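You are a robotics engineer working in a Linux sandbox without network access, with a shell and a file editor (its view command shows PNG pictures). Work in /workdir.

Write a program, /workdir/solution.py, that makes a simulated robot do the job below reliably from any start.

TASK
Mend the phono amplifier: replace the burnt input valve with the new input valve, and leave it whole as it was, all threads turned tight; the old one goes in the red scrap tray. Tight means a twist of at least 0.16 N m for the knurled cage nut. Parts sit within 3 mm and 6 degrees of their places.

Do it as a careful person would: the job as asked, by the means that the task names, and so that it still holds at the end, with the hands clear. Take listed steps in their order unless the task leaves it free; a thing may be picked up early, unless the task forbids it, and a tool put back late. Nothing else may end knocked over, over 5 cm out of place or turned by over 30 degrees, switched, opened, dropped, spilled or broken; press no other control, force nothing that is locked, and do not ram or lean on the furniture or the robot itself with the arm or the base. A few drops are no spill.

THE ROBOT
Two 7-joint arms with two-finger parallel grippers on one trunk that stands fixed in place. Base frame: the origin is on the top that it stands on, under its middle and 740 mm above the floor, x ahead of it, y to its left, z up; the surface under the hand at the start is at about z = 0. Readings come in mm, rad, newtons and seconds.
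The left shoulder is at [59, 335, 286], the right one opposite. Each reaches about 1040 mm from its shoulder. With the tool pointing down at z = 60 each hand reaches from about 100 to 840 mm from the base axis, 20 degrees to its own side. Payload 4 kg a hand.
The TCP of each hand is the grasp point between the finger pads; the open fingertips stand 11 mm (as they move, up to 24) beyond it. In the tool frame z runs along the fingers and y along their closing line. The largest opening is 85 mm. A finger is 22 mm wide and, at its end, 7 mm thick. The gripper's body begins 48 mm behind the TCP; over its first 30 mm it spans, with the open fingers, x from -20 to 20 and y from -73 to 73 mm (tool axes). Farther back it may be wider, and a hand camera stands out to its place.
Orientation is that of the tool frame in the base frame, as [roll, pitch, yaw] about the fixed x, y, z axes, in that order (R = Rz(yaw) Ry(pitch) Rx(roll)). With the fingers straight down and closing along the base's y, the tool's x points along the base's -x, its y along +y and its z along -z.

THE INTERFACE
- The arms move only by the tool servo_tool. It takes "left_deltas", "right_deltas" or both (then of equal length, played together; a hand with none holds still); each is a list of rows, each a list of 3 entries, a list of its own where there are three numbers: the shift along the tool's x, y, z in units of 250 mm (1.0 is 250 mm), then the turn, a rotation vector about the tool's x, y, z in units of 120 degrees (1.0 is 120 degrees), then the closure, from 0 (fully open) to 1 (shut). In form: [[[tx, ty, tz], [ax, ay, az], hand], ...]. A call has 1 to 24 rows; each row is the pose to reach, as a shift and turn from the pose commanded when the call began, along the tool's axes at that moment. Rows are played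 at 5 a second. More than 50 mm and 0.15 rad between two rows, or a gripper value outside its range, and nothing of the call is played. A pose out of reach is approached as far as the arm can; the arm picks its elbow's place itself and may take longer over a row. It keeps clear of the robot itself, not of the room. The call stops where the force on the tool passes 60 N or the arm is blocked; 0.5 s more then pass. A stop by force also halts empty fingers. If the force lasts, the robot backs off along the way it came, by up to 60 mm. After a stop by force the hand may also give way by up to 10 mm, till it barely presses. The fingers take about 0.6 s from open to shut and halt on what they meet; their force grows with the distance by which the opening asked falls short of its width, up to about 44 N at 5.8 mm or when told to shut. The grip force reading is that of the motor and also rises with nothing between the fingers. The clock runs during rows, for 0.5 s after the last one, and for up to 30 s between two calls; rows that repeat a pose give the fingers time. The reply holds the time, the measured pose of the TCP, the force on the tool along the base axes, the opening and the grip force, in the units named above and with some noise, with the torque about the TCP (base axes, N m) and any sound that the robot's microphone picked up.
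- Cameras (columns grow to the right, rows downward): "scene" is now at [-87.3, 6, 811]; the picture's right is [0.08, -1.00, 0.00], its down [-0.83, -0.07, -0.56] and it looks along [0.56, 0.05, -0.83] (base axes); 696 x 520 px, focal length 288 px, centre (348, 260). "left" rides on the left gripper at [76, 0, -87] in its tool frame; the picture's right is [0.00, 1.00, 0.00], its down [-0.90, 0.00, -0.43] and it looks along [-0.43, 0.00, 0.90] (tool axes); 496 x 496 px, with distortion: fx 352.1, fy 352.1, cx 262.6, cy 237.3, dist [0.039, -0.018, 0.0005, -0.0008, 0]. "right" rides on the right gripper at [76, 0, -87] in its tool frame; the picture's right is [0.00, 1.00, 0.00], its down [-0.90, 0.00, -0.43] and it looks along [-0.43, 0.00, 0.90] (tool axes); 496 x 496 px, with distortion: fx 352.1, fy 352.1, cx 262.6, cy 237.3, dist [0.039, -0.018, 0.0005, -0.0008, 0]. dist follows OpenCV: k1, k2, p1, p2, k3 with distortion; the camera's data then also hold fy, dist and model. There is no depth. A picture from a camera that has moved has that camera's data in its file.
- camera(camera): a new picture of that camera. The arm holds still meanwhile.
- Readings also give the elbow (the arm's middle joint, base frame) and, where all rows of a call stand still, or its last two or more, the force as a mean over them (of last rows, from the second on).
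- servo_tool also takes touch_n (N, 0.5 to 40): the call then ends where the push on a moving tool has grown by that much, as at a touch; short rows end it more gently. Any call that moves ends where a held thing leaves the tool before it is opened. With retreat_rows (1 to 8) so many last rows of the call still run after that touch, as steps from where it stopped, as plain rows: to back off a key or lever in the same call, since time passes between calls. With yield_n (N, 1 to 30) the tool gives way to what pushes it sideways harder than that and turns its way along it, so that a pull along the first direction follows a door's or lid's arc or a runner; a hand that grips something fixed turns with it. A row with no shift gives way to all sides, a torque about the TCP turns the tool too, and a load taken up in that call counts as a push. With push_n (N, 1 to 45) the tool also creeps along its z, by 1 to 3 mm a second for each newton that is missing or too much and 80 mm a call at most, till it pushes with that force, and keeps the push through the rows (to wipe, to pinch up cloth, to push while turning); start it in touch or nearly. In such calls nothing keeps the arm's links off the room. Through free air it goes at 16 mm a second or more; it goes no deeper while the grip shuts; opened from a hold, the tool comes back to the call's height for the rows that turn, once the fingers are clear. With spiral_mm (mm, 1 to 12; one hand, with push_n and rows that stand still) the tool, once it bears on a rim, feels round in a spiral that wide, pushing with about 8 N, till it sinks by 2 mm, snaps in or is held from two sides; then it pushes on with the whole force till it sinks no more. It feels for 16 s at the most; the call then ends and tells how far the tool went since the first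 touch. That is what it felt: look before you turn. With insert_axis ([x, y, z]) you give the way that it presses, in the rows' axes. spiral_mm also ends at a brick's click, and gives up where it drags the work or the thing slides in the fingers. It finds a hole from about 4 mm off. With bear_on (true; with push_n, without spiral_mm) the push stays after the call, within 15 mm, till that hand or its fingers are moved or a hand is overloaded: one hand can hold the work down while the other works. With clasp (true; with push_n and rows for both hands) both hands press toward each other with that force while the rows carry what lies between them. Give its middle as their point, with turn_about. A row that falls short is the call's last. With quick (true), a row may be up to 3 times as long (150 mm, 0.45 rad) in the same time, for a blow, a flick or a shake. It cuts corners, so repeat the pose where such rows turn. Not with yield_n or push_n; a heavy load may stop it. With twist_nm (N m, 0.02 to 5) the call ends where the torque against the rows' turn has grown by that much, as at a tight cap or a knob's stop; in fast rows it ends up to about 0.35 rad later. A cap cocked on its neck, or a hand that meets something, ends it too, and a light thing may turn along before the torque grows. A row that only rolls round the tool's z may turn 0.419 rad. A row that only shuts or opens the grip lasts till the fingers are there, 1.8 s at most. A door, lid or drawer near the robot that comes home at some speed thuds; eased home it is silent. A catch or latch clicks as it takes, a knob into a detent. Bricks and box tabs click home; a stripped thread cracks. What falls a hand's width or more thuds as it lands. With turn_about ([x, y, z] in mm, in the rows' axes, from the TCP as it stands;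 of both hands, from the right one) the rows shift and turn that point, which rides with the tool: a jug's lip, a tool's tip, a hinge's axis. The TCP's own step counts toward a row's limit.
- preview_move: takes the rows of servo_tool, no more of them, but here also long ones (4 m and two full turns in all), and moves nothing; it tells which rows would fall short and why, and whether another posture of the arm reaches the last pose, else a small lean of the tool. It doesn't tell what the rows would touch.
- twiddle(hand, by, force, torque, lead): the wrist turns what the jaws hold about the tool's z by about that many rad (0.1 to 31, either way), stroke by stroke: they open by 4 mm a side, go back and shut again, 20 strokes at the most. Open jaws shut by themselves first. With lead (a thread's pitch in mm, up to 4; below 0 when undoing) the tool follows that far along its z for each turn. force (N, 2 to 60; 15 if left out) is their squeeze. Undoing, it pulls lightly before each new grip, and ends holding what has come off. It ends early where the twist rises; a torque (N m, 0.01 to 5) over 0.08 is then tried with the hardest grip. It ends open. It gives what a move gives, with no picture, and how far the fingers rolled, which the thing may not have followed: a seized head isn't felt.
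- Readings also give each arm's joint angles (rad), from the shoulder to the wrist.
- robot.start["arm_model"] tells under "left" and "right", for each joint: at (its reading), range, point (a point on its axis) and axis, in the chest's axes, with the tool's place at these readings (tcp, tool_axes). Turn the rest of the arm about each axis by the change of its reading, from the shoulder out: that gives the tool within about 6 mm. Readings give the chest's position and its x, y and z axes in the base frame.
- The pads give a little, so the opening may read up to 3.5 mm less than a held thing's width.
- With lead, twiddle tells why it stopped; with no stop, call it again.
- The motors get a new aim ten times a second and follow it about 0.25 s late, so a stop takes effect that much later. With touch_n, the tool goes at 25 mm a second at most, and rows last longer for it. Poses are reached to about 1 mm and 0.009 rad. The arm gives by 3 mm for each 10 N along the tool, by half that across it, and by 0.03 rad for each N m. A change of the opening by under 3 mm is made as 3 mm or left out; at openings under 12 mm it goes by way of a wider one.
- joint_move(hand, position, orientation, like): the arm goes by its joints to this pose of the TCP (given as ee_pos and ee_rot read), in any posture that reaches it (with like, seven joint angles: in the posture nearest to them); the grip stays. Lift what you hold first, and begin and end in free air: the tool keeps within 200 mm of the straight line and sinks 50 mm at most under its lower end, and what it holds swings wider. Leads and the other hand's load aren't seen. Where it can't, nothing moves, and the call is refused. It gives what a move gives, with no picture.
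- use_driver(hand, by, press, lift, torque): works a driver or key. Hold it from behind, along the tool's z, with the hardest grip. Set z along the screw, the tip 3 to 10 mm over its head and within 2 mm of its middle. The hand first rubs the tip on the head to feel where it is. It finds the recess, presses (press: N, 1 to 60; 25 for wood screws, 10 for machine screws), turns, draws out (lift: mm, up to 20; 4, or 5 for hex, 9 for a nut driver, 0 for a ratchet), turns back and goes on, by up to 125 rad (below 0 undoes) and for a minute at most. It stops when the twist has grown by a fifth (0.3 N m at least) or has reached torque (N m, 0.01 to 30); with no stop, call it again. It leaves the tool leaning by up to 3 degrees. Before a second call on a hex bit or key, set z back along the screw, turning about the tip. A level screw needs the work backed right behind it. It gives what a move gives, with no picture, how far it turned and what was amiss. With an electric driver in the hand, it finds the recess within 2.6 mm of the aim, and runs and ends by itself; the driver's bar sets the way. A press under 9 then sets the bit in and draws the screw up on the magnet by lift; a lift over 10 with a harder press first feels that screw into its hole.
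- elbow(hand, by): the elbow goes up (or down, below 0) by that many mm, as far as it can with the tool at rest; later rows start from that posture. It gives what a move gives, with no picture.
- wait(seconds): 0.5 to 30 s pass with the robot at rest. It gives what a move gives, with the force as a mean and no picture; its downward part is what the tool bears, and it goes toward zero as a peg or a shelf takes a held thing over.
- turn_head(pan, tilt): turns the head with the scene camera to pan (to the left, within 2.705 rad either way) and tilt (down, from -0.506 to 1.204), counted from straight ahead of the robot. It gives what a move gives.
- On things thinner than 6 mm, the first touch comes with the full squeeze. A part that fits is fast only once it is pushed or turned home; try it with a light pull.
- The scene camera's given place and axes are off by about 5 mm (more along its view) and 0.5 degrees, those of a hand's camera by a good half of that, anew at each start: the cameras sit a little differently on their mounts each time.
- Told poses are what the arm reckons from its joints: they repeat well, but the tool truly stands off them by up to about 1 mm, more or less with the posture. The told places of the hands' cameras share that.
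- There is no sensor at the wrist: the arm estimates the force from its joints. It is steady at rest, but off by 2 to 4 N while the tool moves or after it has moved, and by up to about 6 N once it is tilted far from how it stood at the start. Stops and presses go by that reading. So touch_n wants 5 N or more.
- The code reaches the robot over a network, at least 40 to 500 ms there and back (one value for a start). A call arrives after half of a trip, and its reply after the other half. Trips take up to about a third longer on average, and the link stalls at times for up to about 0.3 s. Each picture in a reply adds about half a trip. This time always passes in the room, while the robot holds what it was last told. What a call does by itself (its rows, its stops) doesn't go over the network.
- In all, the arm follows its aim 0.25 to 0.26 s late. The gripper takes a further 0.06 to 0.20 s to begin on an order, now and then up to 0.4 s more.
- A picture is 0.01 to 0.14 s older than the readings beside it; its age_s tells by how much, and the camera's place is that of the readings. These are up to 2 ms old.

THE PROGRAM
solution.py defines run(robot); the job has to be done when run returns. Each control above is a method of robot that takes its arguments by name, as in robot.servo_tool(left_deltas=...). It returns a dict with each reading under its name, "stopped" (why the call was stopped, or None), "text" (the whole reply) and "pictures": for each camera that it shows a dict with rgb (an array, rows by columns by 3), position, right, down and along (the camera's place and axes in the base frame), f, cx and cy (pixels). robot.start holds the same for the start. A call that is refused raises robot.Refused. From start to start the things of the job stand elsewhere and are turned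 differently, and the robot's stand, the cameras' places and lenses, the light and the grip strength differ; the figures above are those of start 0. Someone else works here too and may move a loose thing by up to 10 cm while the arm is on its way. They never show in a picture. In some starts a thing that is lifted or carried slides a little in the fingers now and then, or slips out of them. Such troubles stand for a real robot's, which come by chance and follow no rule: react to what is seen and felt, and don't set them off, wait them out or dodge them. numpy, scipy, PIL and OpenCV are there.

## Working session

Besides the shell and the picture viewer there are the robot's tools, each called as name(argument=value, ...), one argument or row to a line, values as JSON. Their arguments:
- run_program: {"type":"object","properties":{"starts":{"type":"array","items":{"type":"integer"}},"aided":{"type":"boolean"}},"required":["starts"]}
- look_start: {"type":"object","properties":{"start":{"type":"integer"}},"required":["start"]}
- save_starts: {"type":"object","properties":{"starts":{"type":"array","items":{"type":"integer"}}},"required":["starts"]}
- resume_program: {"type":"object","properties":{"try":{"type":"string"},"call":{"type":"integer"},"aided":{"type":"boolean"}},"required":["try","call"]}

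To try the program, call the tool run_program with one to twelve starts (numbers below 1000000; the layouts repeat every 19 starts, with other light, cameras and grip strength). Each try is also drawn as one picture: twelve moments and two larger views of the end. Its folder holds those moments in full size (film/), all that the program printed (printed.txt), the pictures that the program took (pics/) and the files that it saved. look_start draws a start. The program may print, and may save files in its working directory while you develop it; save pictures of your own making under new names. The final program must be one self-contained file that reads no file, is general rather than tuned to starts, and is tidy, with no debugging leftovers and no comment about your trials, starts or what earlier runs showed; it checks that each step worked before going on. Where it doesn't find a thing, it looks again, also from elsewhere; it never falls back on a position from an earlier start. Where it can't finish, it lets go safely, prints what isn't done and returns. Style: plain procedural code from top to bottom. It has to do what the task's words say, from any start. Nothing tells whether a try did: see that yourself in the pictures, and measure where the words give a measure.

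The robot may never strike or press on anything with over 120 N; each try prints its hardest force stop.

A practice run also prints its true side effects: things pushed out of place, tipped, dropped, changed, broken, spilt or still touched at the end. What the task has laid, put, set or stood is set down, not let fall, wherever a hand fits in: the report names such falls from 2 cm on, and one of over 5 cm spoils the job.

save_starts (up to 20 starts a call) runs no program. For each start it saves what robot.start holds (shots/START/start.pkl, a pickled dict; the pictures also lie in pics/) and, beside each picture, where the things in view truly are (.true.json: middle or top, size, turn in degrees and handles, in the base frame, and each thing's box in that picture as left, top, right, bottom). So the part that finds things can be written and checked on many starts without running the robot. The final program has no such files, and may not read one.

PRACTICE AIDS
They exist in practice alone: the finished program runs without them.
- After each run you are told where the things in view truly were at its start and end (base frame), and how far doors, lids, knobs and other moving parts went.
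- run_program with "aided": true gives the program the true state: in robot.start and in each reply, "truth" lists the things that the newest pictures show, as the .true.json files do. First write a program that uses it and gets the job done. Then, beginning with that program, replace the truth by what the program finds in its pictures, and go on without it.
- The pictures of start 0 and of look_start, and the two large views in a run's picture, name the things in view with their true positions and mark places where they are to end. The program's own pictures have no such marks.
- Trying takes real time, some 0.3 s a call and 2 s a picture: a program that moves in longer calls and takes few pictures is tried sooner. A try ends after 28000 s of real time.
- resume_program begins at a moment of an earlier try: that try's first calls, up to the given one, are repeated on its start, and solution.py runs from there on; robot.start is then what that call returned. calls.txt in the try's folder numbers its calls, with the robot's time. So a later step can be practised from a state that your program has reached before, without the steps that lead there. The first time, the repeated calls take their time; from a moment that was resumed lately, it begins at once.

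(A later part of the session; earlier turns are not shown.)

```bash
cd /workdir/dev; wc -l p*.py hooks.py off.py t9.py; cat p1_motion.py p2_vision.py
```

```text
  177 p1_motion.py
  240 p2_vision.py
  108 p3_models.py
  420 p4_world.py
  244 p5_job.py
   53 hooks.py
   37 off.py
   26 t9.py
 1305 total
import cv2
import numpy as np
from scipy import ndimage
from scipy.spatial.transform import Rotation

HANDS = ("left", "right")
SHOULDER = {"left": np.array([59.0, 335.0, 286.0]), "right": np.array([59.0, -335.0, 286.0])}
UPPER_ARM, FOREARM, WRIST_TO_TCP = 421.0, 314.0, 309.0
FULL_WIDTH = 85.3
FLIP = np.diag([-1.0, 1.0, -1.0, 1.0])
EYE = np.eye(4)
state = {}


class Trouble(Exception):
    """A step went wrong in a way that a fresh look and another attempt may mend."""


def frame(x=0.0, y=0.0, z=0.0, yaw=0.0, pitch=0.0, roll=0.0):
    (cy, cp, cr), (sy, sp, sr) = np.cos([yaw, pitch, roll]), np.sin([yaw, pitch, roll])
    return np.array([[cy * cp, cy * sp * sr - sy * cr, cy * sp * cr + sy * sr, x],
                     [sy * cp, sy * sp * sr + cy * cr, sy * sp * cr - cy * sr, y],
                     [-sp, cp * sr, cp * cr, z],
                     [0.0, 0.0, 0.0, 1.0]])


def unframe(T):
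    return np.array([*T[:3, 3], np.arctan2(T[1, 0], T[0, 0]), -np.arcsin(np.clip(T[2, 0], -1, 1)),
                     np.arctan2(T[2, 1], T[2, 2])])


def apply(T, points):
    return np.asarray(points, float) @ T[:3, :3].T + T[:3, 3]


def inverse(T):
    return np.linalg.inv(T)


def raised(T, height):
    return frame(z=height) @ T


def at_height(T, z):
    return raised(T, z - T[2, 3])


def wrap(angle):
    return (angle + np.pi) % (2 * np.pi) - np.pi


def gap(A, B):
    """Distance and angle between two poses."""
    cosine = (np.trace(A[:3, :3].T @ B[:3, :3]) - 1) / 2
    return np.linalg.norm(A[:3, 3] - B[:3, 3]), np.arccos(np.clip(cosine, -1, 1))


def call(control, **arguments):
    reply = getattr(state["robot"], control)(**arguments)
    note_readings(reply)
    return reply


def note_readings(reply):
    state["reading"].update(reply)
    for hand in HANDS:
        if f"{hand}_ee_pos" in reply:
            roll, pitch, yaw = reply[f"{hand}_ee_rot"]
            state["tool"][hand] = frame(*reply[f"{hand}_ee_pos"], yaw, pitch, roll)


def reading(hand, name):
    return state["reading"][f"{hand}_{name}"]


def tool(hand):
    return state["tool"][hand]


def wrist_reach(hand, T):
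    return T[:3, 3] - WRIST_TO_TCP * T[:3, 2] - SHOULDER[hand]


def bearing_of(hand, T):
    reach = wrist_reach(hand, T)
    return np.arctan2(reach[1], reach[0])


def posture(hand, T):
    """Shoulder-to-wrist distance and the three wrist angles, with the elbow on top."""
    along, reach, bearing = T[:3, 2], wrist_reach(hand, T), bearing_of(hand, T)
    span = np.linalg.norm(reach)
    bend = np.arccos(np.clip((span ** 2 + FOREARM ** 2 - UPPER_ARM ** 2) / (2 * span * FOREARM), -1, 1))
    slope = np.arcsin(reach[2] / span) - bend
    fore = np.array([np.cos(slope) * np.cos(bearing), np.cos(slope) * np.sin(bearing), np.sin(slope)])
    hinge = np.array([-np.sin(bearing), np.cos(bearing), 0.0])
    pivot = np.cross(fore, along)
    return (span, np.arctan2(np.cross(hinge, pivot) @ fore, hinge @ pivot), np.arccos(np.clip(fore @ along, -1, 1)),
            np.arctan2(pivot @ T[:3, 0], -pivot @ T[:3, 1]))


def ease(hand, T):
    """How far a pose is from the arm's limits and from its own trunk: below 0 out of reach, 1 comfortable."""
    span, q5, q6, q7 = posture(hand, T)
    shoulder, reach = SHOULDER[hand][:2], wrist_reach(hand, T)[:2]
    off_trunk = np.linalg.norm(shoulder + reach * np.clip(-shoulder @ reach / (reach @ reach), 0, 1))
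    return min(1.0, (span - 265) / 60, (724 - span) / 70, (1.9 - abs(q5)) / 0.5, (1.95 - q6) / 0.3,
               (q6 - 0.15) / 0.2, (2.6 - abs(q7)) / 0.8, (off_trunk - 130) / 60)


def ceiling(hand, T):
    """The greatest height that the tool reaches straight over this pose."""
    reach = wrist_reach(hand, T)
    return T[2, 3] - reach[2] + np.sqrt(max(720.0 ** 2 - reach[0] ** 2 - reach[1] ** 2, 0.0))


def wrist_roll(hand):
    """The last joint's angle, counted anticlockwise from above for a tool that points down."""
    model = state["robot"].start["arm_model"][hand]
    return -np.sign(np.dot(model["axis"][6], model["tool_axes"][2])) * reading(hand, "joint angles")[6]


def tip_reach(width):
    """How far the fingertips stand beyond the TCP at an opening."""
    return float(np.interp(width, [0, 20, 30, 40, 54, 60, 85], [24.3, 24.2, 23.5, 22.4, 20.2, 18.9, 11.0]))


def play(hand, steps, widths=None, **options):
    """Plays poses given in the tool's present frame, with the opening asked for each."""
    widths = widths or [state["asked"][hand]] * len(steps)
    rows = [[(D[:3, 3] / 250).tolist(), (Rotation.from_matrix(D[:3, :3]).as_rotvec() / np.radians(120)).tolist(),
             float(np.clip(1 - width / FULL_WIDTH, 0, 1))] for D, width in zip(steps, widths)]
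    state["asked"][hand] = widths[-1]
    return call("servo_tool", **{f"{hand}_deltas": rows}, **options)


def set_jaws(hand, width):
    play(hand, [EYE], [width])
    return reading(hand, "width")


def between(a, b, stride):
    """Evenly spaced places from a to b (each x, y, z, yaw, pitch, roll), short enough for rows."""
    count = int(max(np.linalg.norm((b - a)[:3]) / stride, np.abs(b - a)[3:].sum() / 0.13)) + 1
    return [a + (b - a) * (i + 1) / count for i in range(count)]


def ends_of(hand, goal):
    """The tool's place and the goal's, with the turn taken the way round that the wrist allows."""
    here = tool(hand)
    a, b = unframe(here @ FLIP), unframe(goal @ FLIP)
    expected = posture(hand, goal)[3] - wrist_roll(hand) + wrap(bearing_of(hand, goal) - bearing_of(hand, here))
    if gap(here, goal)[0] < 150 and gap(here, goal)[1] < 0.3:
        expected = 0.0
    b[3] = a[3] + expected + wrap(b[3] - a[3] - expected)
    return a, b


def follow(hand, places, **options):
    """Plays a list of places; the reply is that of the last call."""
    for first in range(0, len(places), 24):
        poses = [frame(*place) @ FLIP for place in places[first:first + 24]]
        reply = play(hand, [inverse(tool(hand)) @ pose for pose in poses], **options)
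        distance, angle = gap(tool(hand), poses[-1])
        if reply["stopped"] or distance > 8 or angle > 0.02:
            break
    return reply


def move(hand, goal, stride=40.0, **options):
    return follow(hand, between(*ends_of(hand, goal), stride), **options)


def shift(hand, vector, stride=40.0, **options):
    return move(hand, frame(*vector) @ tool(hand), stride, **options)


def box(T, x, y, z):
    """A block with these ranges along the axes of T: its middle's pose and its half sizes."""
    ranges = np.array([x, y, z], float)
    return T @ frame(*ranges.mean(axis=1)), np.abs(ranges[:, 1] - ranges[:, 0]) / 2


def placed(T, boxes):
    return [(T @ pose, half) for pose, half in boxes]


def gripper_boxes(width):
    """The gripper's shape in the tool frame: its body and the two jointed fingers."""
    tip = tip_reach(width)
    swing = np.arccos((width / 2 - 5.0) / 57.1) - 0.853
    elbow = np.array([30.6 + 31.8 * np.cos(swing - 0.13), -83 + 31.8 * np.sin(swing - 0.13)])
    knuckle = np.array([width / 2 + 25.6, tip - 51])
    boxes = [box(EYE, (-20, 20), (-40, 40), (-80, -48)), box(EYE, (-38, 38), (-45, 45), (-160, -78))]
    for side in (EYE, frame(yaw=np.pi)):
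        boxes.append(box(side, (-11, 11), (width / 2, width / 2 + 7), (tip - 38, tip)))
        for a, b, thick, wide in (((width / 2 + 4, tip - 8), (width / 2 + 10, tip - 40), 4, 8),
                                  ((width / 2 + 8, tip - 38), knuckle, 8, 14), (knuckle, elbow, 7, 14),
                                  ((width / 2 + 8, tip - 42), (12.7, -77), 8, 20), (elbow, (30, -83), 8, 14)):
            dy, dz = np.subtract(b, a)
            link = side @ frame(0, *a, roll=np.arctan2(dz, dy))
            boxes.append(box(link, (-wide, wide), (-thick, np.hypot(dy, dz) + thick), (-thick, thick)))
    return boxes


def skin(boxes):
    """Points along all the edges of some boxes."""
    points = []
    for pose, half in boxes:
        ticks = [np.linspace(-1, 1, int(h / max(4.0, half.min() / 2)) + 2) for h in half]
        grid = np.array(np.meshgrid(*ticks)).reshape(3, -1).T
        points.append(apply(pose, grid[(np.abs(grid) == 1).sum(axis=1) >= 2] * half))
    return np.vstack(points)


def clearance(points, boxes):
    """The least distance from the points to the boxes; below 0 inside one."""
    poses, halves = np.array([b[0] for b in boxes]), np.array([b[1] for b in boxes])
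    outside = np.abs((points - poses[:, None, :3, 3]) @ poses[:, :3, :3]) - halves[:, None]
    return float((np.linalg.norm(np.maximum(outside, 0), axis=2) + np.minimum(outside.max(axis=2), 0)).min())


def hidden(points, eye, boxes, margin=0.0):
    """Which points lie behind or inside one of the boxes, seen from the eye."""
    covered = np.zeros(len(points), bool)
    for pose, half in boxes:
        start = apply(inverse(pose), eye)
        rays = apply(inverse(pose), points) - start + 1e-9
        near, far = (-half - margin - start) / rays, (half + margin - start) / rays
        enter, leave = np.minimum(near, far).max(axis=1), np.maximum(near, far).min(axis=1)
        covered |= (enter < leave) & (enter < 1) & (leave > 0)
    return covered


def make_view(camera, picture, width):
    told = np.eye(4)
    told[:3, :3] = Rotation.from_matrix(np.column_stack([picture[k] for k in ("right", "down", "along")])).as_matrix()
    told[:3, 3] = picture["position"]
    rgb = cv2.GaussianBlur(picture["rgb"].astype(np.float32) / 255, (0, 0), 0.7)
    red, green, blue = cv2.split(np.log(rgb + 0.03))
    return {"camera": camera, "told": told, "lab": cv2.cvtColor(rgb, cv2.COLOR_RGB2Lab),
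            "tint": cv2.merge([red - blue, red - green]),
            "focus": np.array([picture["f"], picture.get("fy", picture["f"])]),
            "centre": np.array([picture["cx"], picture["cy"]]), "dist": picture.get("dist", np.zeros(5)),
            "fingers": placed(told @ inverse(CAMERA_MOUNT), gripper_boxes(width)) if camera in HANDS else []}


def camera_pose(view):
    return view["told"] @ state["mount"][view["camera"]]


def to_pixels(view, points):
    """Pixel places of points given in the camera's frame; far outside for those out of its field."""
    x, y = (points[:, :2] / np.maximum(points[:, 2:], 1e-3)).T
    r2 = np.minimum(x * x + y * y, 2.5)
    k1, k2, p1, p2, k3 = view["dist"]
    radial = 1 + r2 * (k1 + r2 * (k2 + r2 * k3))
    bent = np.column_stack([x * radial + 2 * p1 * x * y + p2 * (r2 + 2 * x * x),
                            y * radial + p1 * (r2 + 2 * y * y) + 2 * p2 * x * y])
    return np.clip(bent * view["focus"] + view["centre"], -3000, 3000)


def visible(view, points, boxes=(), lift=0.0):
    """Which points the picture shows; lift raises them toward the eye, off the faces that they lie on."""
    pose = camera_pose(view)
    eye, pixels = pose[:3, 3], to_pixels(view, apply(inverse(pose), points))
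    seen = np.all((pixels > 3) & (pixels < np.array(view["lab"].shape[1::-1]) - 4), axis=1)
    sight = eye - points[seen]
    lifted = points[seen] + lift * sight / np.linalg.norm(sight, axis=1, keepdims=True)
    seen[seen] = ~(hidden(points[seen], eye, view["fingers"], 0.5) | hidden(lifted, eye, boxes, 1.5))
    return seen


def sample(image, pixels):
    return cv2.remap(image, pixels.astype(np.float32), None, cv2.INTER_LINEAR, borderMode=cv2.BORDER_REPLICATE)


def flatten(view, T, half, cell, boxes=()):
    """The picture's tint redrawn on the xy plane of T (columns along x, rows along y), and which cells it shows."""
    x, y = np.meshgrid(*[np.arange(-round(h / cell), round(h / cell) + 1) * cell for h in half])
    points = apply(T, np.column_stack([x.ravel(), y.ravel(), np.zeros(x.size)]))
    pixels = to_pixels(view, apply(inverse(camera_pose(view)), points))
    return sample(view["tint"], pixels.reshape(*x.shape, 2)), visible(view, points, boxes).reshape(x.shape)


def segment(a, b, spacing=3.0):
    """Edge samples, each a point and the edge's direction."""
    a, b = np.array(a, float), np.array(b, float)
    length = np.linalg.norm(b - a)
    count = max(2, int(length / spacing))
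    return np.hstack([a + np.outer((np.arange(count) + 0.5) / count, b - a), np.tile((b - a) / length, (count, 1))])


def rectangle(x, y, z, spacing=3.0):
    corners = [(x[0], y[0], z), (x[1], y[0], z), (x[1], y[1], z), (x[0], y[1], z)]
    return np.vstack([segment(corners[i - 1], corners[i], spacing) for i in range(4)])


def circle(x, y, z, radius, spacing=2.0):
    count = max(12, int(2 * np.pi * radius / spacing))
    angle = np.arange(count) * 2 * np.pi / count
    c, s, zero = np.cos(angle), np.sin(angle), np.zeros(count)
    return np.column_stack([x + radius * c, y + radius * s, z + zero, -s, c, zero])


def rounded(edges, eye, fillet):
    """The part of a top face's rounded border that stands out against what lies behind it."""
    outward, up = np.cross(edges[:, 3:], [0, 0, 1]), np.array([0, 0, 1])
    sight = np.column_stack([((eye - edges[:, :3]) * outward).sum(axis=1), eye[2] - edges[:, 2]])
    sight /= np.linalg.norm(sight, axis=1, keepdims=True)
    points = edges[:, :3] + fillet * ((sight[:, 1:] - 1) * outward - (sight[:, :1] + 1) * up)
    return np.hstack([points, edges[:, 3:]])[sight[:, 0] < -0.02]


def flanks(x, y, z, radius, eye, spacing=2.0):
    """The two outline edges of an upright cylinder."""
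    toward, distance = np.arctan2(eye[1] - y, eye[0] - x), np.hypot(eye[0] - x, eye[1] - y)
    if distance < 1.3 * radius:
        return np.zeros((0, 6))
    angles = toward + np.array([-1, 1]) * np.arccos(radius / distance)
    return np.vstack([segment((x + radius * np.cos(a), y + radius * np.sin(a), z[0]),
                              (x + radius * np.cos(a), y + radius * np.sin(a), z[1]), spacing) for a in angles])


def edge_offsets(view, pixels, normals, reach):
    """How far along its normal each sample finds the clearest edge nearby, and how clear that is."""
    steps = np.arange(-reach - 1.5, reach + 1.6, 0.5)
    line = pixels[:, None] + steps[:, None] * normals[:, None]
    along = (normals[:, ::-1] * [1, -1])[:, None]
    profile = sum(sample(view["lab"], line + k * along) for k in (-1, 0, 1)) / 3
    slope = np.linalg.norm((profile[:, 2:] - profile[:, :-2]) * [1, 1.5, 1.5], axis=2)
    before, here, after = slope[:, :-2], slope[:, 1:-1], slope[:, 2:]
    merit = np.sqrt(here) * ((here >= before) & (here > after)) * np.exp(-0.5 * (steps[2:-2] / reach) ** 2)
    index = np.arange(len(pixels)), merit.argmax(axis=1)
    shift = 0.25 * (before - after)[index] / np.minimum((before - 2 * here + after)[index], -1e-6)
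    strength = here[index] * (merit[index] > 0)
    return steps[2:-2][index[1]] + np.clip(shift, -0.25, 0.25), strength ** 2 / (strength ** 2 + 2.0 ** 2)


def fit(items, spread, reaches=(6, 4, 3, 2, 1.5, 1.5)):
    """Finds the parameters that lay model edges on the pictures' edges.

    Each item is (view, edges, function from the parameters to the model's pose in the camera's frame).
    Returns the parameters and the share of the samples that found their edge."""
    values, spread = np.zeros(len(spread)), np.array(spread, float)
    items = [item for item in items if len(item[1])]
    if not items:
        return values, 0.0
    for reach in reaches:
        rows, offsets, weights = [], [], []
        for view, edges, pose_of in items:
            pixels = to_pixels(view, apply(pose_of(values), edges[:, :3]))
            tangents = to_pixels(view, apply(pose_of(values), edges[:, :3] + 0.1 * edges[:, 3:])) - pixels
            normals = tangents[:, ::-1] * [1, -1] / (np.linalg.norm(tangents, axis=1, keepdims=True) + 1e-9)
            offset, weight = edge_offsets(view, pixels, normals, reach)
            rows.append(np.column_stack([
                ((to_pixels(view, apply(pose_of(values + step), edges[:, :3])) - pixels) * normals).sum(axis=1) * 1000
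                for step in np.diag(spread / 1000)]))
            offsets.append(offset)
            weights.append(weight)
        slopes, offset, weight = np.vstack(rows), np.concatenate(offsets), np.concatenate(weights)
        step = np.zeros(len(spread))
        for _ in range(4):
            trust = weight / (1 + ((offset - slopes @ step) / (0.3 * reach)) ** 2)
            step = np.linalg.solve((slopes.T * trust) @ slopes + np.eye(len(spread)),
                                   (slopes.T * trust) @ offset - values / spread)
        values = values + step * spread
    return values, float(np.mean(weight * (np.abs(offset - slopes @ step) < 1.0)))


def shade(view, tint, colour):
    """How much of a colour each cell shows, from 0 to 1, judged against the board's own tint."""
    warm, red = np.moveaxis(tint - state["board tint"][view["camera"]], -1, 0)
    grey = np.clip(-warm / 0.24, 0, 1)
    green = np.clip((-red - 0.12) / 0.1, 0, 1)
    return {"warm": np.clip(warm, -0.4, 0.4), "red": np.clip((red - 0.3) / 0.3, 0, 1), "green": green,
            "grey": grey * (1 - green)}[colour]


def stencil(patches, yaw, cell):
    """A kernel that adds up the weighted means of patches (weight, x range, y range) turned by yaw."""
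    radius = int(max(np.hypot(np.abs(x).max(), np.abs(y).max()) for _, x, y in patches) / cell) + 2
    gx, gy = np.meshgrid(*[np.arange(-radius, radius + 1, dtype=np.float32) * cell] * 2)
    u, v = gx * np.cos(yaw) + gy * np.sin(yaw), gy * np.cos(yaw) - gx * np.sin(yaw)
    kernel = np.zeros(gx.shape, np.float32)
    for weight, x, y in patches:
        inside = np.clip(np.minimum(u - x[0], x[1] - u) / cell + 0.5, 0, 1) * np.clip(
            np.minimum(v - y[0], y[1] - v) / cell + 0.5, 0, 1)
        kernel += weight * inside / inside.sum()
    return kernel


def border(weight, x, y, gap_width, band):
    """Four patches round a rectangle."""
    a, b = gap_width, gap_width + band
    return [(weight / 4, (x[0] - b, x[0] - a), y), (weight / 4, (x[1] + a, x[1] + b), y),
            (weight / 4, x, (y[0] - b, y[0] - a)), (weight / 4, x, (y[1] + a, y[1] + b))]


def search(views, layers, region, half, cell, yaws, boxes=(), count=1):
    """The best places (score, pose) for a pattern of layers (height, colour, patches) in a level region."""
    maps = []
    for height, colour, _ in layers:
        total, seen = 0.0, 0.0
        for view in views:
            tint, shown = flatten(view, at_height(region, height), half, cell, boxes)
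            total, seen = total + shade(view, tint, colour) * shown, seen + shown
        maps.append((total / np.maximum(seen, 1)).astype(np.float32))
    scores = np.array([sum(cv2.filter2D(image, -1, stencil(layer[2], yaw, cell), borderType=cv2.BORDER_CONSTANT)
                           for image, layer in zip(maps, layers)) for yaw in yaws])
    best, turn = scores.max(axis=0), scores.argmax(axis=0)
    peaks = np.argwhere(best == ndimage.maximum_filter(best, int(40 / cell)))
    peaks = peaks[np.argsort(-best[tuple(peaks.T)])[:count]]
    return [(float(best[i, j]), region @ frame((j - best.shape[1] // 2) * cell, (i - best.shape[0] // 2) * cell,
                                               yaw=yaws[turn[i, j]])) for i, j in peaks]
```

```bash
cd /workdir/dev; cat p3_models.py p4_world.py
```

```text
CAMERA_MOUNT = frame(76.4, 0.0, -87.0, np.pi / 2, 0.0, -0.4444)
BOARD_TOP, BOARD_HALF, TRAY_FLOOR = 11.0, (360.0, 160.0), 15.0
PITCH = 0.8

# A part's frame lies in the middle of its top face; the amplifier's lies under its middle valve, at z = 0.
SEATS = {"first nut": frame(-88, 0, 140.4), "second nut": frame(88, 0, 140.4), "cage": frame(0, 0, 128.0),
         "bar": frame(0, 0, 125.6), "shield": frame(-50, 0, 116.8), "burnt valve": frame(-50, 0, 107.0),
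         "new valve": frame(-50, 0, 107.0)}
HEIGHT = {"nut": 12.2, "cage": 69.0, "bar": 12.6, "shield": 64.0, "valve": 52.0}
WIDTH = {"nut": 23.2, "cage": 54.0, "bar": 26.0, "shield": 29.7, "valve": 20.5}
GRIP_HEIGHT = {"nut": 14.0, "cage": 7.0, "bar": 13.0, "shield": 3.0, "valve": 3.0}
ROUND = ("nut", "shield", "valve")

SHAPES = {
    "nut": [box(EYE, (-12, 12), (-12, 12), (-12, 0))],
    "cage": [box(EYE, (-100, 100), (-27, 27), (-3, 0)), box(EYE, (-80, 80), (-27, 27), (-69, 0))],
    "bar": [box(EYE, (-98, 98), (-11, 11), (-4, 0)), box(EYE, (-30, 30), (-13, 13), (-12.6, 0))],
    "shield": [box(EYE, (-15, 15), (-15, 15), (-64, 0))],
    "valve": [box(EYE, (-10, 10), (-10, 10), (-52, 0))],
    "block": [box(EYE, (-16, 16), (-16, 16), (11, 20))],
    "tray": [box(EYE, (-65, 65), (-45, 45), (11, 15))]
    + [box(EYE, (-65, 65), (41 * s, 45 * s), (11, 39)) for s in (-1, 1)]
    + [box(EYE, (61 * s, 65 * s), (-45, 45), (11, 39)) for s in (-1, 1)],
    "amp": [box(EYE, (-105, 105), (-47, 103), (11, 52)), box(EYE, (55, 88), (-60, -47), (20, 44)),
            box(EYE, (-11, 61), (-11, 11), (52, 118))]
    + [box(frame(70 * s, 76), (-22, 22), (-22, 22), (52, 93)) for s in (-1, 1)]
    + [box(frame(88 * s), (-6, 6), (-6, 6), (52, 122)) for s in (-1, 1)]
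    + [box(frame(88 * s), (-2.5, 2.5), (-2.5, 2.5), (122, 137)) for s in (-1, 1)],
}
# In the board's frame: the ground, sunk by a fingertip's leeway, and the room that is left to the things around it.
SURROUNDINGS = [box(EYE, (-360, 360), (-160, 160), (-40, 3)), box(EYE, (-900, 900), (-900, 900), (-40, -8)),
                box(frame(0, 170, roll=-0.3), (-900, 900), (0, 120), (0, 290)),
                box(EYE, (-900, 900), (255, 900), (0, 275))] + [
    box(frame(yaw=turn) @ frame(385, pitch=0.6), (0, 200), (-170, 170), (0, 160)) for turn in (0, np.pi)]
TRUNK = [box(EYE, (-60, 60), (-60, 60), (0, 900))] + [
    box(frame(*SHOULDER[hand]), (-90, 90), (-90, 90), (-286, 60)) for hand in HANDS]
CAMERA_AND_WRIST = [box(EYE, (38, 102), (-28, 28), (-130, -72)), box(EYE, (-58, 58), (-58, 58), (-370, -160))]

# Patterns to search for: layers of (height, colour, patches), each patch a weight with its x and y ranges.
PATTERNS = {
    "board": [(BOARD_TOP, "warm", border(1, (-360, 360), (-160, 160), 0, 14)
               + border(-1, (-346, 346), (-146, 146), 0, 14))],
    "tray": [(34, "red", [(1, (-65, 65), (-45, 45))] + border(-1, (-65, 65), (-45, 45), 3, 12))],
    "block": [(18, "grey", border(1, (-9, 9), (-9, 9), 0, 6) + border(-0.7, (-16, 16), (-16, 16), 2, 4)
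               + [(-0.3, (-4, 4), (-4, 4))])],
    "amp": [(52, "green", [(1, (-105, 105), (-47, 103))] + border(-1, (-105, 105), (-47, 103), 2, 15)),
            (92, "grey", [(0.25, (-86, -54), (60, 92)), (0.25, (54, 86), (60, 92)), (-0.5, (-35, 35), (60, 92))])],
}
LYING_VALVE = [(0.6, (-13, 11), (-6, 6)), (0.4, (-24, -13), (-6, 6)), (0.15, (20, 26), (-6, 6)),
               (-0.15, (14, 19), (-8, 8)), (-0.3, (-24, 20), (10, 16)), (-0.3, (-24, 20), (-16, -10)),
               (-0.2, (-34, -27), (-9, 9)), (-0.2, (29, 36), (-9, 9))]


def kind_of(name):
    return name.split()[-1]


def outline(kind, eye):
    """The edges by which a thing is measured, in its own frame, as an eye in that frame sees them."""
    if kind == "amp":
        edges = [rounded(rectangle((-104.5, 104.5), (-46.4, 102.6), 51.7), eye, 0.0)]
        edges += [rounded(circle(x, 75.8, 92.6, 21.55), eye, 2.0) for x in (-69.8, 69.8)]
    elif kind == "socket":
        edges = [circle(-50, 0, 61.5, radius, 1.0) for radius in (6.6, 11.8)]
    elif kind == "board":
        edges = [rectangle((-360, 360), (-160, 160), BOARD_TOP, 8.0)]
    elif kind == "tray":
        edges = [rounded(rectangle((-64.5, 64.5), (-44.5, 44.5), 38.5), eye, 0.0)]
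    elif kind == "cage":
        edges = [rectangle((-100, 100), (-27, 27), 0)] + [circle(x, 0, 0, 7.9) for x in (-50, 0, 50)]
    elif kind == "bar":
        edges = [segment((32 * s, y, 0), (98 * s, y, 0)) for s in (-1, 1) for y in (-11, 11)]
        edges += [segment((x, -11, 0), (x, 11, 0), 2.0) for x in (-97.9, 97.9)]
        edges += [circle(x, 0, 0, 6.3) for x in (-50, 0, 50)]
    elif kind == "nut":
        edges = [circle(0, 0, 0, 11.9, 1.5), circle(0, 0, 0, 2.6, 1.0)]
    elif kind == "shield":
        foot = circle(0, 0, -64, 14.8)
        edges = [circle(0, 0, 0, 14.3), circle(0, 0, 0, 6.8), flanks(0, 0, (-62, -4), 14.8, eye),
                 foot[foot[:, :2] @ eye[:2] > 14.8 ** 2]]
    else:
        foot = circle(0, 0, -45, 10.0)
        edges = [circle(0, 0, -11.5, 9.5), circle(0, 0, -37.5, 9.5), flanks(0, 0, (-44, -12), 10.0, eye),
                 foot[foot[:, :2] @ eye[:2] > 10.0 ** 2]]
    return np.vstack(edges)


def laid(kind):
    """A round part's frame when it lies along x, top end first, in a level frame on the ground under its middle."""
    return frame(-HEIGHT[kind] / 2, 0, WIDTH[kind] / 2, pitch=-np.pi / 2)


def is_lying(pose):
    return pose[2, 2] < 0.5


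def top_grips(kind):
    """Tool poses, in the part's frame, that take an upright part from above."""
    headings = np.arange(24) * np.pi / 12 if kind in ROUND else (0, np.pi)
    return [frame(z=GRIP_HEIGHT[kind], yaw=heading) @ FLIP for heading in headings]


def side_grip(kind, heading, lean):
    """The tool pose, in the part's frame, that takes a lying part by its middle."""
    tips = frame(-9 * np.sin(lean) * np.cos(heading), 0, 2.0 + 11 * abs(np.sin(lean)), heading, lean)
    return inverse(laid(kind)) @ tips @ frame(z=tip_reach(WIDTH[kind])) @ FLIP


HOVER = 55.0
MAP_CELL = 2.0


def bodies(without=()):
    """The boxes of everything known to be on the bench."""
    return [shape for name, pose in state["poses"].items() if name not in without
            for shape in placed(pose, SHAPES[kind_of(name)])]


def obstacles(without=()):
    return bodies(without) + state["surroundings"] + TRUNK


def hand_points(width):
    width = round(width)
    if width not in state["skins"]:
        state["skins"][width] = skin(gripper_boxes(width) + CAMERA_AND_WRIST)
    return state["skins"][width]


def load_boxes(hand):
    """The boxes of the part that a hand holds, in its tool frame."""
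    held = state["held"]
    return placed(inverse(held["grip"]), SHAPES[kind_of(held["name"])]) if held and held["hand"] == hand else []


def best_option(options, room_of):
    """Of (merit, option) pairs, the option with the most merit plus room; room counts from 0 up to 1."""
    top, chosen = -np.inf, None
    for merit, option in sorted(options, key=lambda pair: -pair[0]):
        if merit + 1 <= top:
            break
        room = room_of(option)
        if room >= 0 and merit + min(room, 1) > top:
            top, chosen = merit + min(room, 1), option
    return chosen


def travel(hand, goal):
    """Goes to a pose by the lowest way that keeps the hand and its load clear of everything."""
    a, b = ends_of(hand, goal)
    points, boxes = hand_points(max(reading(hand, "width"), state["asked"][hand])), obstacles()
    if load_boxes(hand):
        points = np.vstack([points, skin(load_boxes(hand))])
    direct, ways = [a] + between(a, b, 30), []
    for height in [0, *np.arange(max(a[2], b[2]), 440, 20)]:
        way = [np.array([*p[:2], max(p[2], min(height, ceiling(hand, frame(*p) @ FLIP))), *p[3:]]) for p in direct]
        ways.append((min(clearance(apply(frame(*p) @ FLIP, points), boxes) for p in way), way))
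        if ways[-1][0] > 18:
            break
    most = max(room for room, _ in ways)
    way = next(way for room, way in ways if room > min(18, most - 2))
    stride = 30 if load_boxes(hand) else 42
    places = between(a, way[0], stride) + [way[0]] if way[0][2] > a[2] + 1 else []
    for p, q in zip(way, way[1:]):
        places += between(p, q, 42)
    if way[-1][2] > b[2] + 1:
        places += [way[-1]] + between(way[-1], b, stride)
    reply = follow(hand, places)
    if not reply["stopped"] and (gap(tool(hand), goal)[0] > 3 or gap(tool(hand), goal)[1] > 0.02):
        reply = move(hand, goal)
    if reply["stopped"] or gap(tool(hand), goal)[0] > 6:
        raise Trouble(f"the {hand} hand didn't get where it was sent ({reply['stopped']})")


def rest_pose(hand):
    side = 1 if hand == "left" else -1
    return frame(290, 590 * side, 400, np.pi + 0.84 * side) @ FLIP


def retire(hand):
    if gap(tool(hand), rest_pose(hand))[0] > 30:
        travel(hand, rest_pose(hand))


def take_over(hand):
    """Makes a hand the working one and gets the other out of its way."""
    retire(HANDS[1 - HANDS.index(hand)])
    state["hand"] = hand


def look(camera):
    picture = call("camera", camera=camera)["pictures"][camera]
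    if camera == "scene":
        return {**make_view(camera, picture, 0), "load": []}
    view = make_view(camera, picture, reading(camera, "width"))
    state["tool"][camera] = view["told"] @ inverse(CAMERA_MOUNT)
    return {**view, "load": placed(tool(camera), load_boxes(camera))}


def viewpoint(hand, target, distance, roll=0.0):
    """A reachable pose that shows a place from about that distance, near a wrist angle; None if there is none."""
    home = bearing_of(hand, frame(*target) @ FLIP) + np.pi
    options = []
    for lean in np.arange(0, 0.8, 0.1):
        for turn in (0, -0.4, 0.4, -0.8, 0.8):
            pose = frame(*target, home, lean) @ frame(yaw=roll + turn) @ frame(76 - 0.27 * distance, 0, distance - 87)
            if ease(hand, pose @ FLIP) > 0.1:
                options.append((min(ease(hand, pose @ FLIP), 0.4) - lean - abs(turn) / 2, pose @ FLIP))
    boxes = obstacles()
    return best_option(options, lambda pose: (clearance(apply(pose, hand_points(85)), boxes) - 15) / 15)


def look_from(hand, target, distance, roll=0.0):
    """A list with one view of the target, or an empty one if the hand can't get there."""
    pose = viewpoint(hand, target, distance, roll)
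    if pose is None:
        return []
    take_over(hand)
    if not state["held"]:
        state["asked"][hand] = FULL_WIDTH
    travel(hand, pose)
    return [look(hand)]


def edges_seen(view, kind, pose, boxes):
    edges = outline(kind, apply(inverse(pose), camera_pose(view)[:3, 3]))
    return edges[visible(view, apply(pose, edges[:, :3]), boxes, 6.0)]


def measure(views, name, guess, leeway=4.0, height_leeway=0.3):
    """A thing's pose near a guess, and the share of its edges that were found."""
    kind = kind_of(name)
    boxes = bodies(() if kind in ("amp", "socket") else (name,))
    items = [(view, edges_seen(view, kind, guess, boxes + view["load"]),
              lambda p, view=view: inverse(camera_pose(view)) @ guess @ frame(*p)) for view in views]
    if sum(len(edges) for _, edges, _ in items) < 25:
        return guess, 0.0
    turn_leeway = 1e-6 if kind in ROUND + ("socket",) else leeway / 80
    reaches = [r for r in (14, 10, 6, 4) if r <= 2.5 * leeway] + [3, 2, 1.5, 1.5]
    values, quality = fit(items, (leeway, leeway, height_leeway, turn_leeway), reaches)
    return guess @ frame(*values), quality


def place_amp(pose):
    state["poses"]["amp"] = at_height(pose, 0)
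    for name in state["seated"]:
        state["poses"][name] = seat(name)


def seat(name):
    return state["poses"]["amp"] @ SEATS[name]


def track_amp(views, leeway=3.0):
    pose, quality = measure(views, "amp", state["poses"]["amp"], leeway)
    if quality > 0.55:
        place_amp(pose)
    return quality > 0.55


def note_board_tint(views):
    tints = [flatten(view, at_height(state["board"], BOARD_TOP), BOARD_HALF, 5, bodies()) for view in views]
    state["board tint"][views[0]["camera"]] = np.median(np.vstack([tint[shown] for tint, shown in tints]), axis=0)


def place_board(pose):
    """Notes the board, turned so that its y axis points to the robot's side, where tall things may stand."""
    state["board"] = at_height(pose, 0) @ frame(yaw=np.pi * (pose[:2, 1] @ pose[:2, 3] > 0))
    state["surroundings"] = placed(state["board"], SURROUNDINGS)


def find_on_board(views, name, cell, least):
    """Searches the whole board for the amplifier or the tray."""
    yaws = np.radians(np.arange(0, 360 if name == "amp" else 180, 3))
    boxes = [shape for view in views for shape in view["load"]]
    score, pose = search(views, PATTERNS[name], state["board"], (420, 240), cell, yaws, boxes)[0]
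    if score < least:
        raise Trouble(f"the {name} isn't to be seen")
    return pose


def overview(pan, tilt):
    """Finds the board, the tray and the amplifier roughly with the head's camera."""
    for hand in HANDS:
        retire(hand)
    call("turn_head", pan=pan, tilt=tilt)
    view, region = look("scene"), frame(450)
    tint, shown = flatten(view, at_height(region, BOARD_TOP), (300, 300), 5)
    state["board tint"]["scene"] = np.median(tint[shown], axis=0)
    score, board = search([view], PATTERNS["board"], region, (450, 600), 5, np.radians(np.arange(0, 180, 1.5)))[0]
    if score < 0.12:
        raise Trouble("the work board isn't to be seen")
    place_board(board)
    note_board_tint([view])
    state["poses"]["tray"] = find_on_board([view], "tray", 4, 0.4)
    place_amp(find_on_board([view], "amp", 4, 0.4))


def calibrate(hand):
    """Works out how a hand's camera truly sits, from views of the closed amplifier from several sides."""
    centre = apply(state["poses"]["amp"], (0, 15, 110))
    views = look_from(hand, centre, 290)
    if not views:
        return
    note_board_tint(views)
    place_amp(find_on_board(views, "amp", 3, 0.4))
    for distance, roll in ((0, 0), (200, -1.9), (185, 0.0), (200, 1.9)):
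        views += look_from(hand, apply(state["poses"]["amp"], (0, 10, 120)), distance, roll) if distance else []
        for reaches in ((16, 12, 8, 5, 3), (3, 2, 1.5, 1.5)):
            amp, mount, items = state["poses"]["amp"], state["mount"][hand], []
            for view in views:
                for name in ("amp", "cage", "first nut", "second nut"):
                    def pose_of(p, view=view, name=name):
                        play_on_studs = frame(p[9], p[10]) if name == "cage" else EYE
                        return (inverse(view["told"] @ mount @ frame(*p[:6])) @ amp @ frame(p[6], p[7], 0, p[8])
                                @ SEATS.get(name, EYE) @ play_on_studs)
                    items.append((view, edges_seen(view, kind_of(name), state["poses"][name], bodies()), pose_of))
            values, quality = fit(items, (3, 3, 4, 0.005, 0.005, 0.005, 8, 8, 0.06, 0.5, 0.5), reaches)
            state["mount"][hand] = mount @ frame(*values[:6])
            place_amp(amp @ frame(values[6], values[7], 0, values[8]))
    if quality < 0.6:
        state["mount"][hand] = EYE
        raise Trouble(f"the {hand} camera's views of the amplifier don't agree")
    if len(views) > 2:
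        state["hands"].append(hand)


def hands_by_preference():
    if state["held"]:
        return [state["held"]["hand"]]
    return sorted(state["hands"], key=lambda hand: hand != state["hand"])


def view_of(target, distance, roll=0.0):
    for hand in hands_by_preference():
        views = look_from(hand, target, distance, roll)
        if views:
            return views
    return []


def survey(roll=0.0):
    """Looks the whole board over from above and notes what stands where; returns the views."""
    targets = [apply(state["board"], (u, -25, BOARD_TOP)) for u in (-260, -85, 85, 260)]
    if np.linalg.norm(targets[0] - tool(state["hand"])[:3, 3]) > np.linalg.norm(targets[-1] - tool(state["hand"])[:3, 3]):
        targets.reverse()
    views = [view for target in targets for view in view_of(target, 380, roll)]
    if not views:
        raise Trouble("no hand can look at the board")
    if not track_amp(views):
        place_amp(find_on_board(views, "amp", 3, 0.4))
        if not track_amp(views, 8.0):
            raise Trouble("the amplifier's outline isn't clear")
    state["poses"]["tray"] = at_height(measure(views, "tray", find_on_board(views, "tray", 3, 0.4))[0], 0)
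    place_board(measure(views, "board", measure(views, "board", state["board"], 15.0)[0])[0])
    state["poses"] = {name: pose for name, pose in state["poses"].items() if kind_of(name) != "block"}
    boxes = bodies() + [shape for view in views for shape in view["load"]]
    for i, (score, pose) in enumerate(search(views, PATTERNS["block"], state["board"], BOARD_HALF, 1.5, [0.0], boxes, 8)):
        if score > 0.55:
            state["poses"][f"{i} block"] = pose
    bare = False
    for view in views:
        tint, shown = flatten(view, at_height(state["board"], BOARD_TOP), BOARD_HALF, MAP_CELL, boxes)
        bare = bare | (shown & (sum(shade(view, tint, colour) for colour in ("grey", "green", "red")) < 0.45))
    state["bare"] = ndimage.distance_transform_edt(np.pad(bare[1:-1, 1:-1], 1)) * MAP_CELL
    return views


def ground_under(point):
    u, v, _ = np.abs(apply(inverse(state["board"]), point))
    return BOARD_TOP if u < BOARD_HALF[0] and v < BOARD_HALF[1] else 0.0


def match_lying_valve(views, name, centre, ground, reach, yaws):
    """The best (score, pose) of a valve that lies on that ground near a place."""
    score, pose = search(views, [(ground + WIDTH["valve"] / 2, "grey", LYING_VALVE)], frame(*centre[:2]),
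                         (reach + 38, reach + 38), 0.8, yaws, bodies((name,)))[0]
    return score, at_height(pose, ground) @ laid("valve")


def inspect_valve(name, centre):
    """Looks closely, from two sides, at a place where a valve may lie; notes its pose if it does."""
    views = view_of(centre, 210, -0.9) + view_of(centre, 210, 0.9)
    if not views:
        return False
    yaws = np.radians(np.arange(0, 360, 4))
    score, pose = max((match_lying_valve(views, name, centre, ground, 20, yaws) for ground in (BOARD_TOP, 0.0)),
                      key=lambda match: match[0])
    if score > 0.5:
        state["poses"][name] = pose
    return score > 0.5


def find_part(name):
    """Searches the bench for a loose part, from other sides too if need be."""
    state["poses"].pop(name, None)
    for roll in (0.0, 1.2, -1.2):
        views = survey(roll)
        layers = [(BOARD_TOP + WIDTH["valve"] / 2, "grey", LYING_VALVE)]
        for score, pose in search(views, layers, state["board"], (430, 230), 2, np.radians(np.arange(0, 360, 10)),
                                  bodies(), 3):
            if score > 0.25 and inspect_valve(name, at_height(pose, 20)[:3, 3]):
                return
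    raise Trouble(f"the {name} isn't to be seen")


def spot_part(hand, name):
    """Checks and refines a part's pose from just above it."""
    views, pose = [look(hand)], state["poses"][name]
    if name in state["seated"]:
        if not track_amp(views):
            return False
        if kind_of(name) == "valve":
            return True
        pose = seat(name)
    if is_lying(pose):
        level = unframe(pose @ inverse(laid("valve")))
        score, pose = match_lying_valve(views, name, level, level[2], 8, level[3] + np.radians(np.arange(-20, 21, 2)))
        found = score > 0.45
    else:
        pose, quality = measure(views, name, pose)
        found = quality > 0.5 or kind_of(name) == "valve"
    if found:
        state["poses"][name] = pose
    return found


def is_holding(hand, name):
    return abs(reading(hand, "width") - WIDTH[kind_of(name)]) < 3.0 and reading(hand, "gripper_force") > 8


def check_load(hand):
    """Measures how the held part sits in the fingers; returns the view."""
    held = state["held"]
    if not is_holding(hand, held["name"]):
        raise Trouble(f"the {held['name']} has left the fingers")
    view, kind, pads = look(hand), kind_of(held["name"]), frame(z=15)
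    if kind == "valve":
        return view
    part = inverse(pads) @ inverse(held["grip"])
    to_camera = inverse(camera_pose(view)) @ tool(hand) @ pads
    edges = edges_seen(view, kind, tool(hand) @ inverse(held["grip"]), [])
    values, quality = fit([(view, edges, lambda p: to_camera @ frame(*p) @ part)],
                          (3, 0.3, 2, 1e-6 if kind in ROUND else 0.01, 0.05, 0.004), (10, 6, 4, 3, 2, 1.5, 1.5))
    if quality > 0.5:
        held["grip"] = inverse(pads @ frame(*values) @ part)
    return view


def reach_merit(hand, pose):
    return min(ease(hand, pose), ease(hand, pose @ frame(z=-HOVER)))


def opening_for(name, pose, others):
    """The widest useful opening that leaves room round the fingers at a pose, and that room."""
    options = []
    for extra in (16, 10, 6):
        width = WIDTH[kind_of(name)] + extra
        options.append((width, min(clearance(apply(pose @ frame(z=-back), hand_points(width)), others)
                                   for back in (0, 25, HOVER))))
        if options[-1][1] > 3:
            break
    return max(options, key=lambda option: option[1] + option[0] / 10)


def choose_grip(name, grips, targets=(), least_room=-3.0):
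    """The hand and grip that suit a part's place best, and one of the targets (cost, pose) if there are any."""
    pose, others, options = state["poses"][name], obstacles((name,)), []
    for hand in state["hands"]:
        for grip in grips:
            merit = reach_merit(hand, pose @ grip)
            onward = [(min(merit, reach) - cost) for cost, target in targets
                      if (reach := reach_merit(hand, target @ grip)) > 0] if targets else [merit]
            if merit > 0 and onward:
                options.append((max(onward) + 0.6 * (hand == state["hand"]), (hand, grip)))
    return best_option(options, lambda option: (opening_for(name, pose @ option[1], others)[1] - least_room) / 12)


def choose_spot(name, hand, grip, rest, next_hand, next_grips):
    """A bare place on the board for a part, from which it can be fetched again; rest is its pose over that place."""
    kind = kind_of(name)
    body = skin(placed(rest, SHAPES[kind]))
    saved = [shape for other, spot in state["spots"].items() if other != name for shape in spot["body"]]
    fetching = [shape for other, spot in state["spots"].items() if other != name for shape in spot["hand"]]
    others, things = obstacles((name,)) + saved, bodies((name,)) + saved + fetching
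    grid = np.array([(u, v) for u in range(-340, 341, 20) for v in range(-140, 141, 14)], float)
    options = []
    for yaw in np.arange(0, 2 * np.pi, np.pi / (6 if kind in ROUND else 12)):
        cells = np.round((grid[:, None] + apply(frame(yaw=yaw), body)[:, :2] + BOARD_HALF) / MAP_CELL).astype(int)
        margins = state["bare"][np.clip(cells[..., 1], 0, state["bare"].shape[0] - 1),
                                np.clip(cells[..., 0], 0, state["bare"].shape[1] - 1)].min(axis=1)
        for (u, v), margin in zip(grid[margins > 8], margins[margins > 8]):
            pose = state["board"] @ frame(u, v, BOARD_TOP, yaw) @ rest
            merit = reach_merit(hand, pose @ grip)
            if merit > 0.05:
                fetch = max((pose @ g for g in next_grips), key=lambda T: ease(next_hand, T))
                merit = min(merit, reach_merit(next_hand, fetch), 0.8)
                if merit > 0.05:
                    options.append((merit + min(margin, 30) / 60 - gap(pose, seat(name))[0] / 500, (pose, fetch)))
    points = hand_points(WIDTH[kind] + 16)

    def room_of(option):
        room = clearance(apply(option[0] @ inverse(rest), body), things) - 8
        if room >= 0:
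            room = min(room, *(clearance(apply(T @ frame(z=-back), points), others) - 4
                               for T in (option[0] @ grip, option[1]) for back in (0, HOVER)))
        return room / 5

    choice = best_option(options, room_of)
    if choice is None:
        return None
    state["spots"][name] = {"body": placed(choice[0], SHAPES[kind]),
                            "hand": placed(choice[1], gripper_boxes(WIDTH[kind] + 16) + CAMERA_AND_WRIST)}
    return choice[0]


def upright(kind):
    return frame(z=HEIGHT[kind])


def set_places_aside():
    """Keeps room on the board for the large parts before the small ones are put down."""
    for name in ("cage", "bar", "shield"):
        choice = choose_grip(name, top_grips(kind_of(name))[::12 if name == "shield" else 1], least_room=-50)
        if choice:
            choose_spot(name, *choice, upright(name), choice[0], [choice[1]])
```

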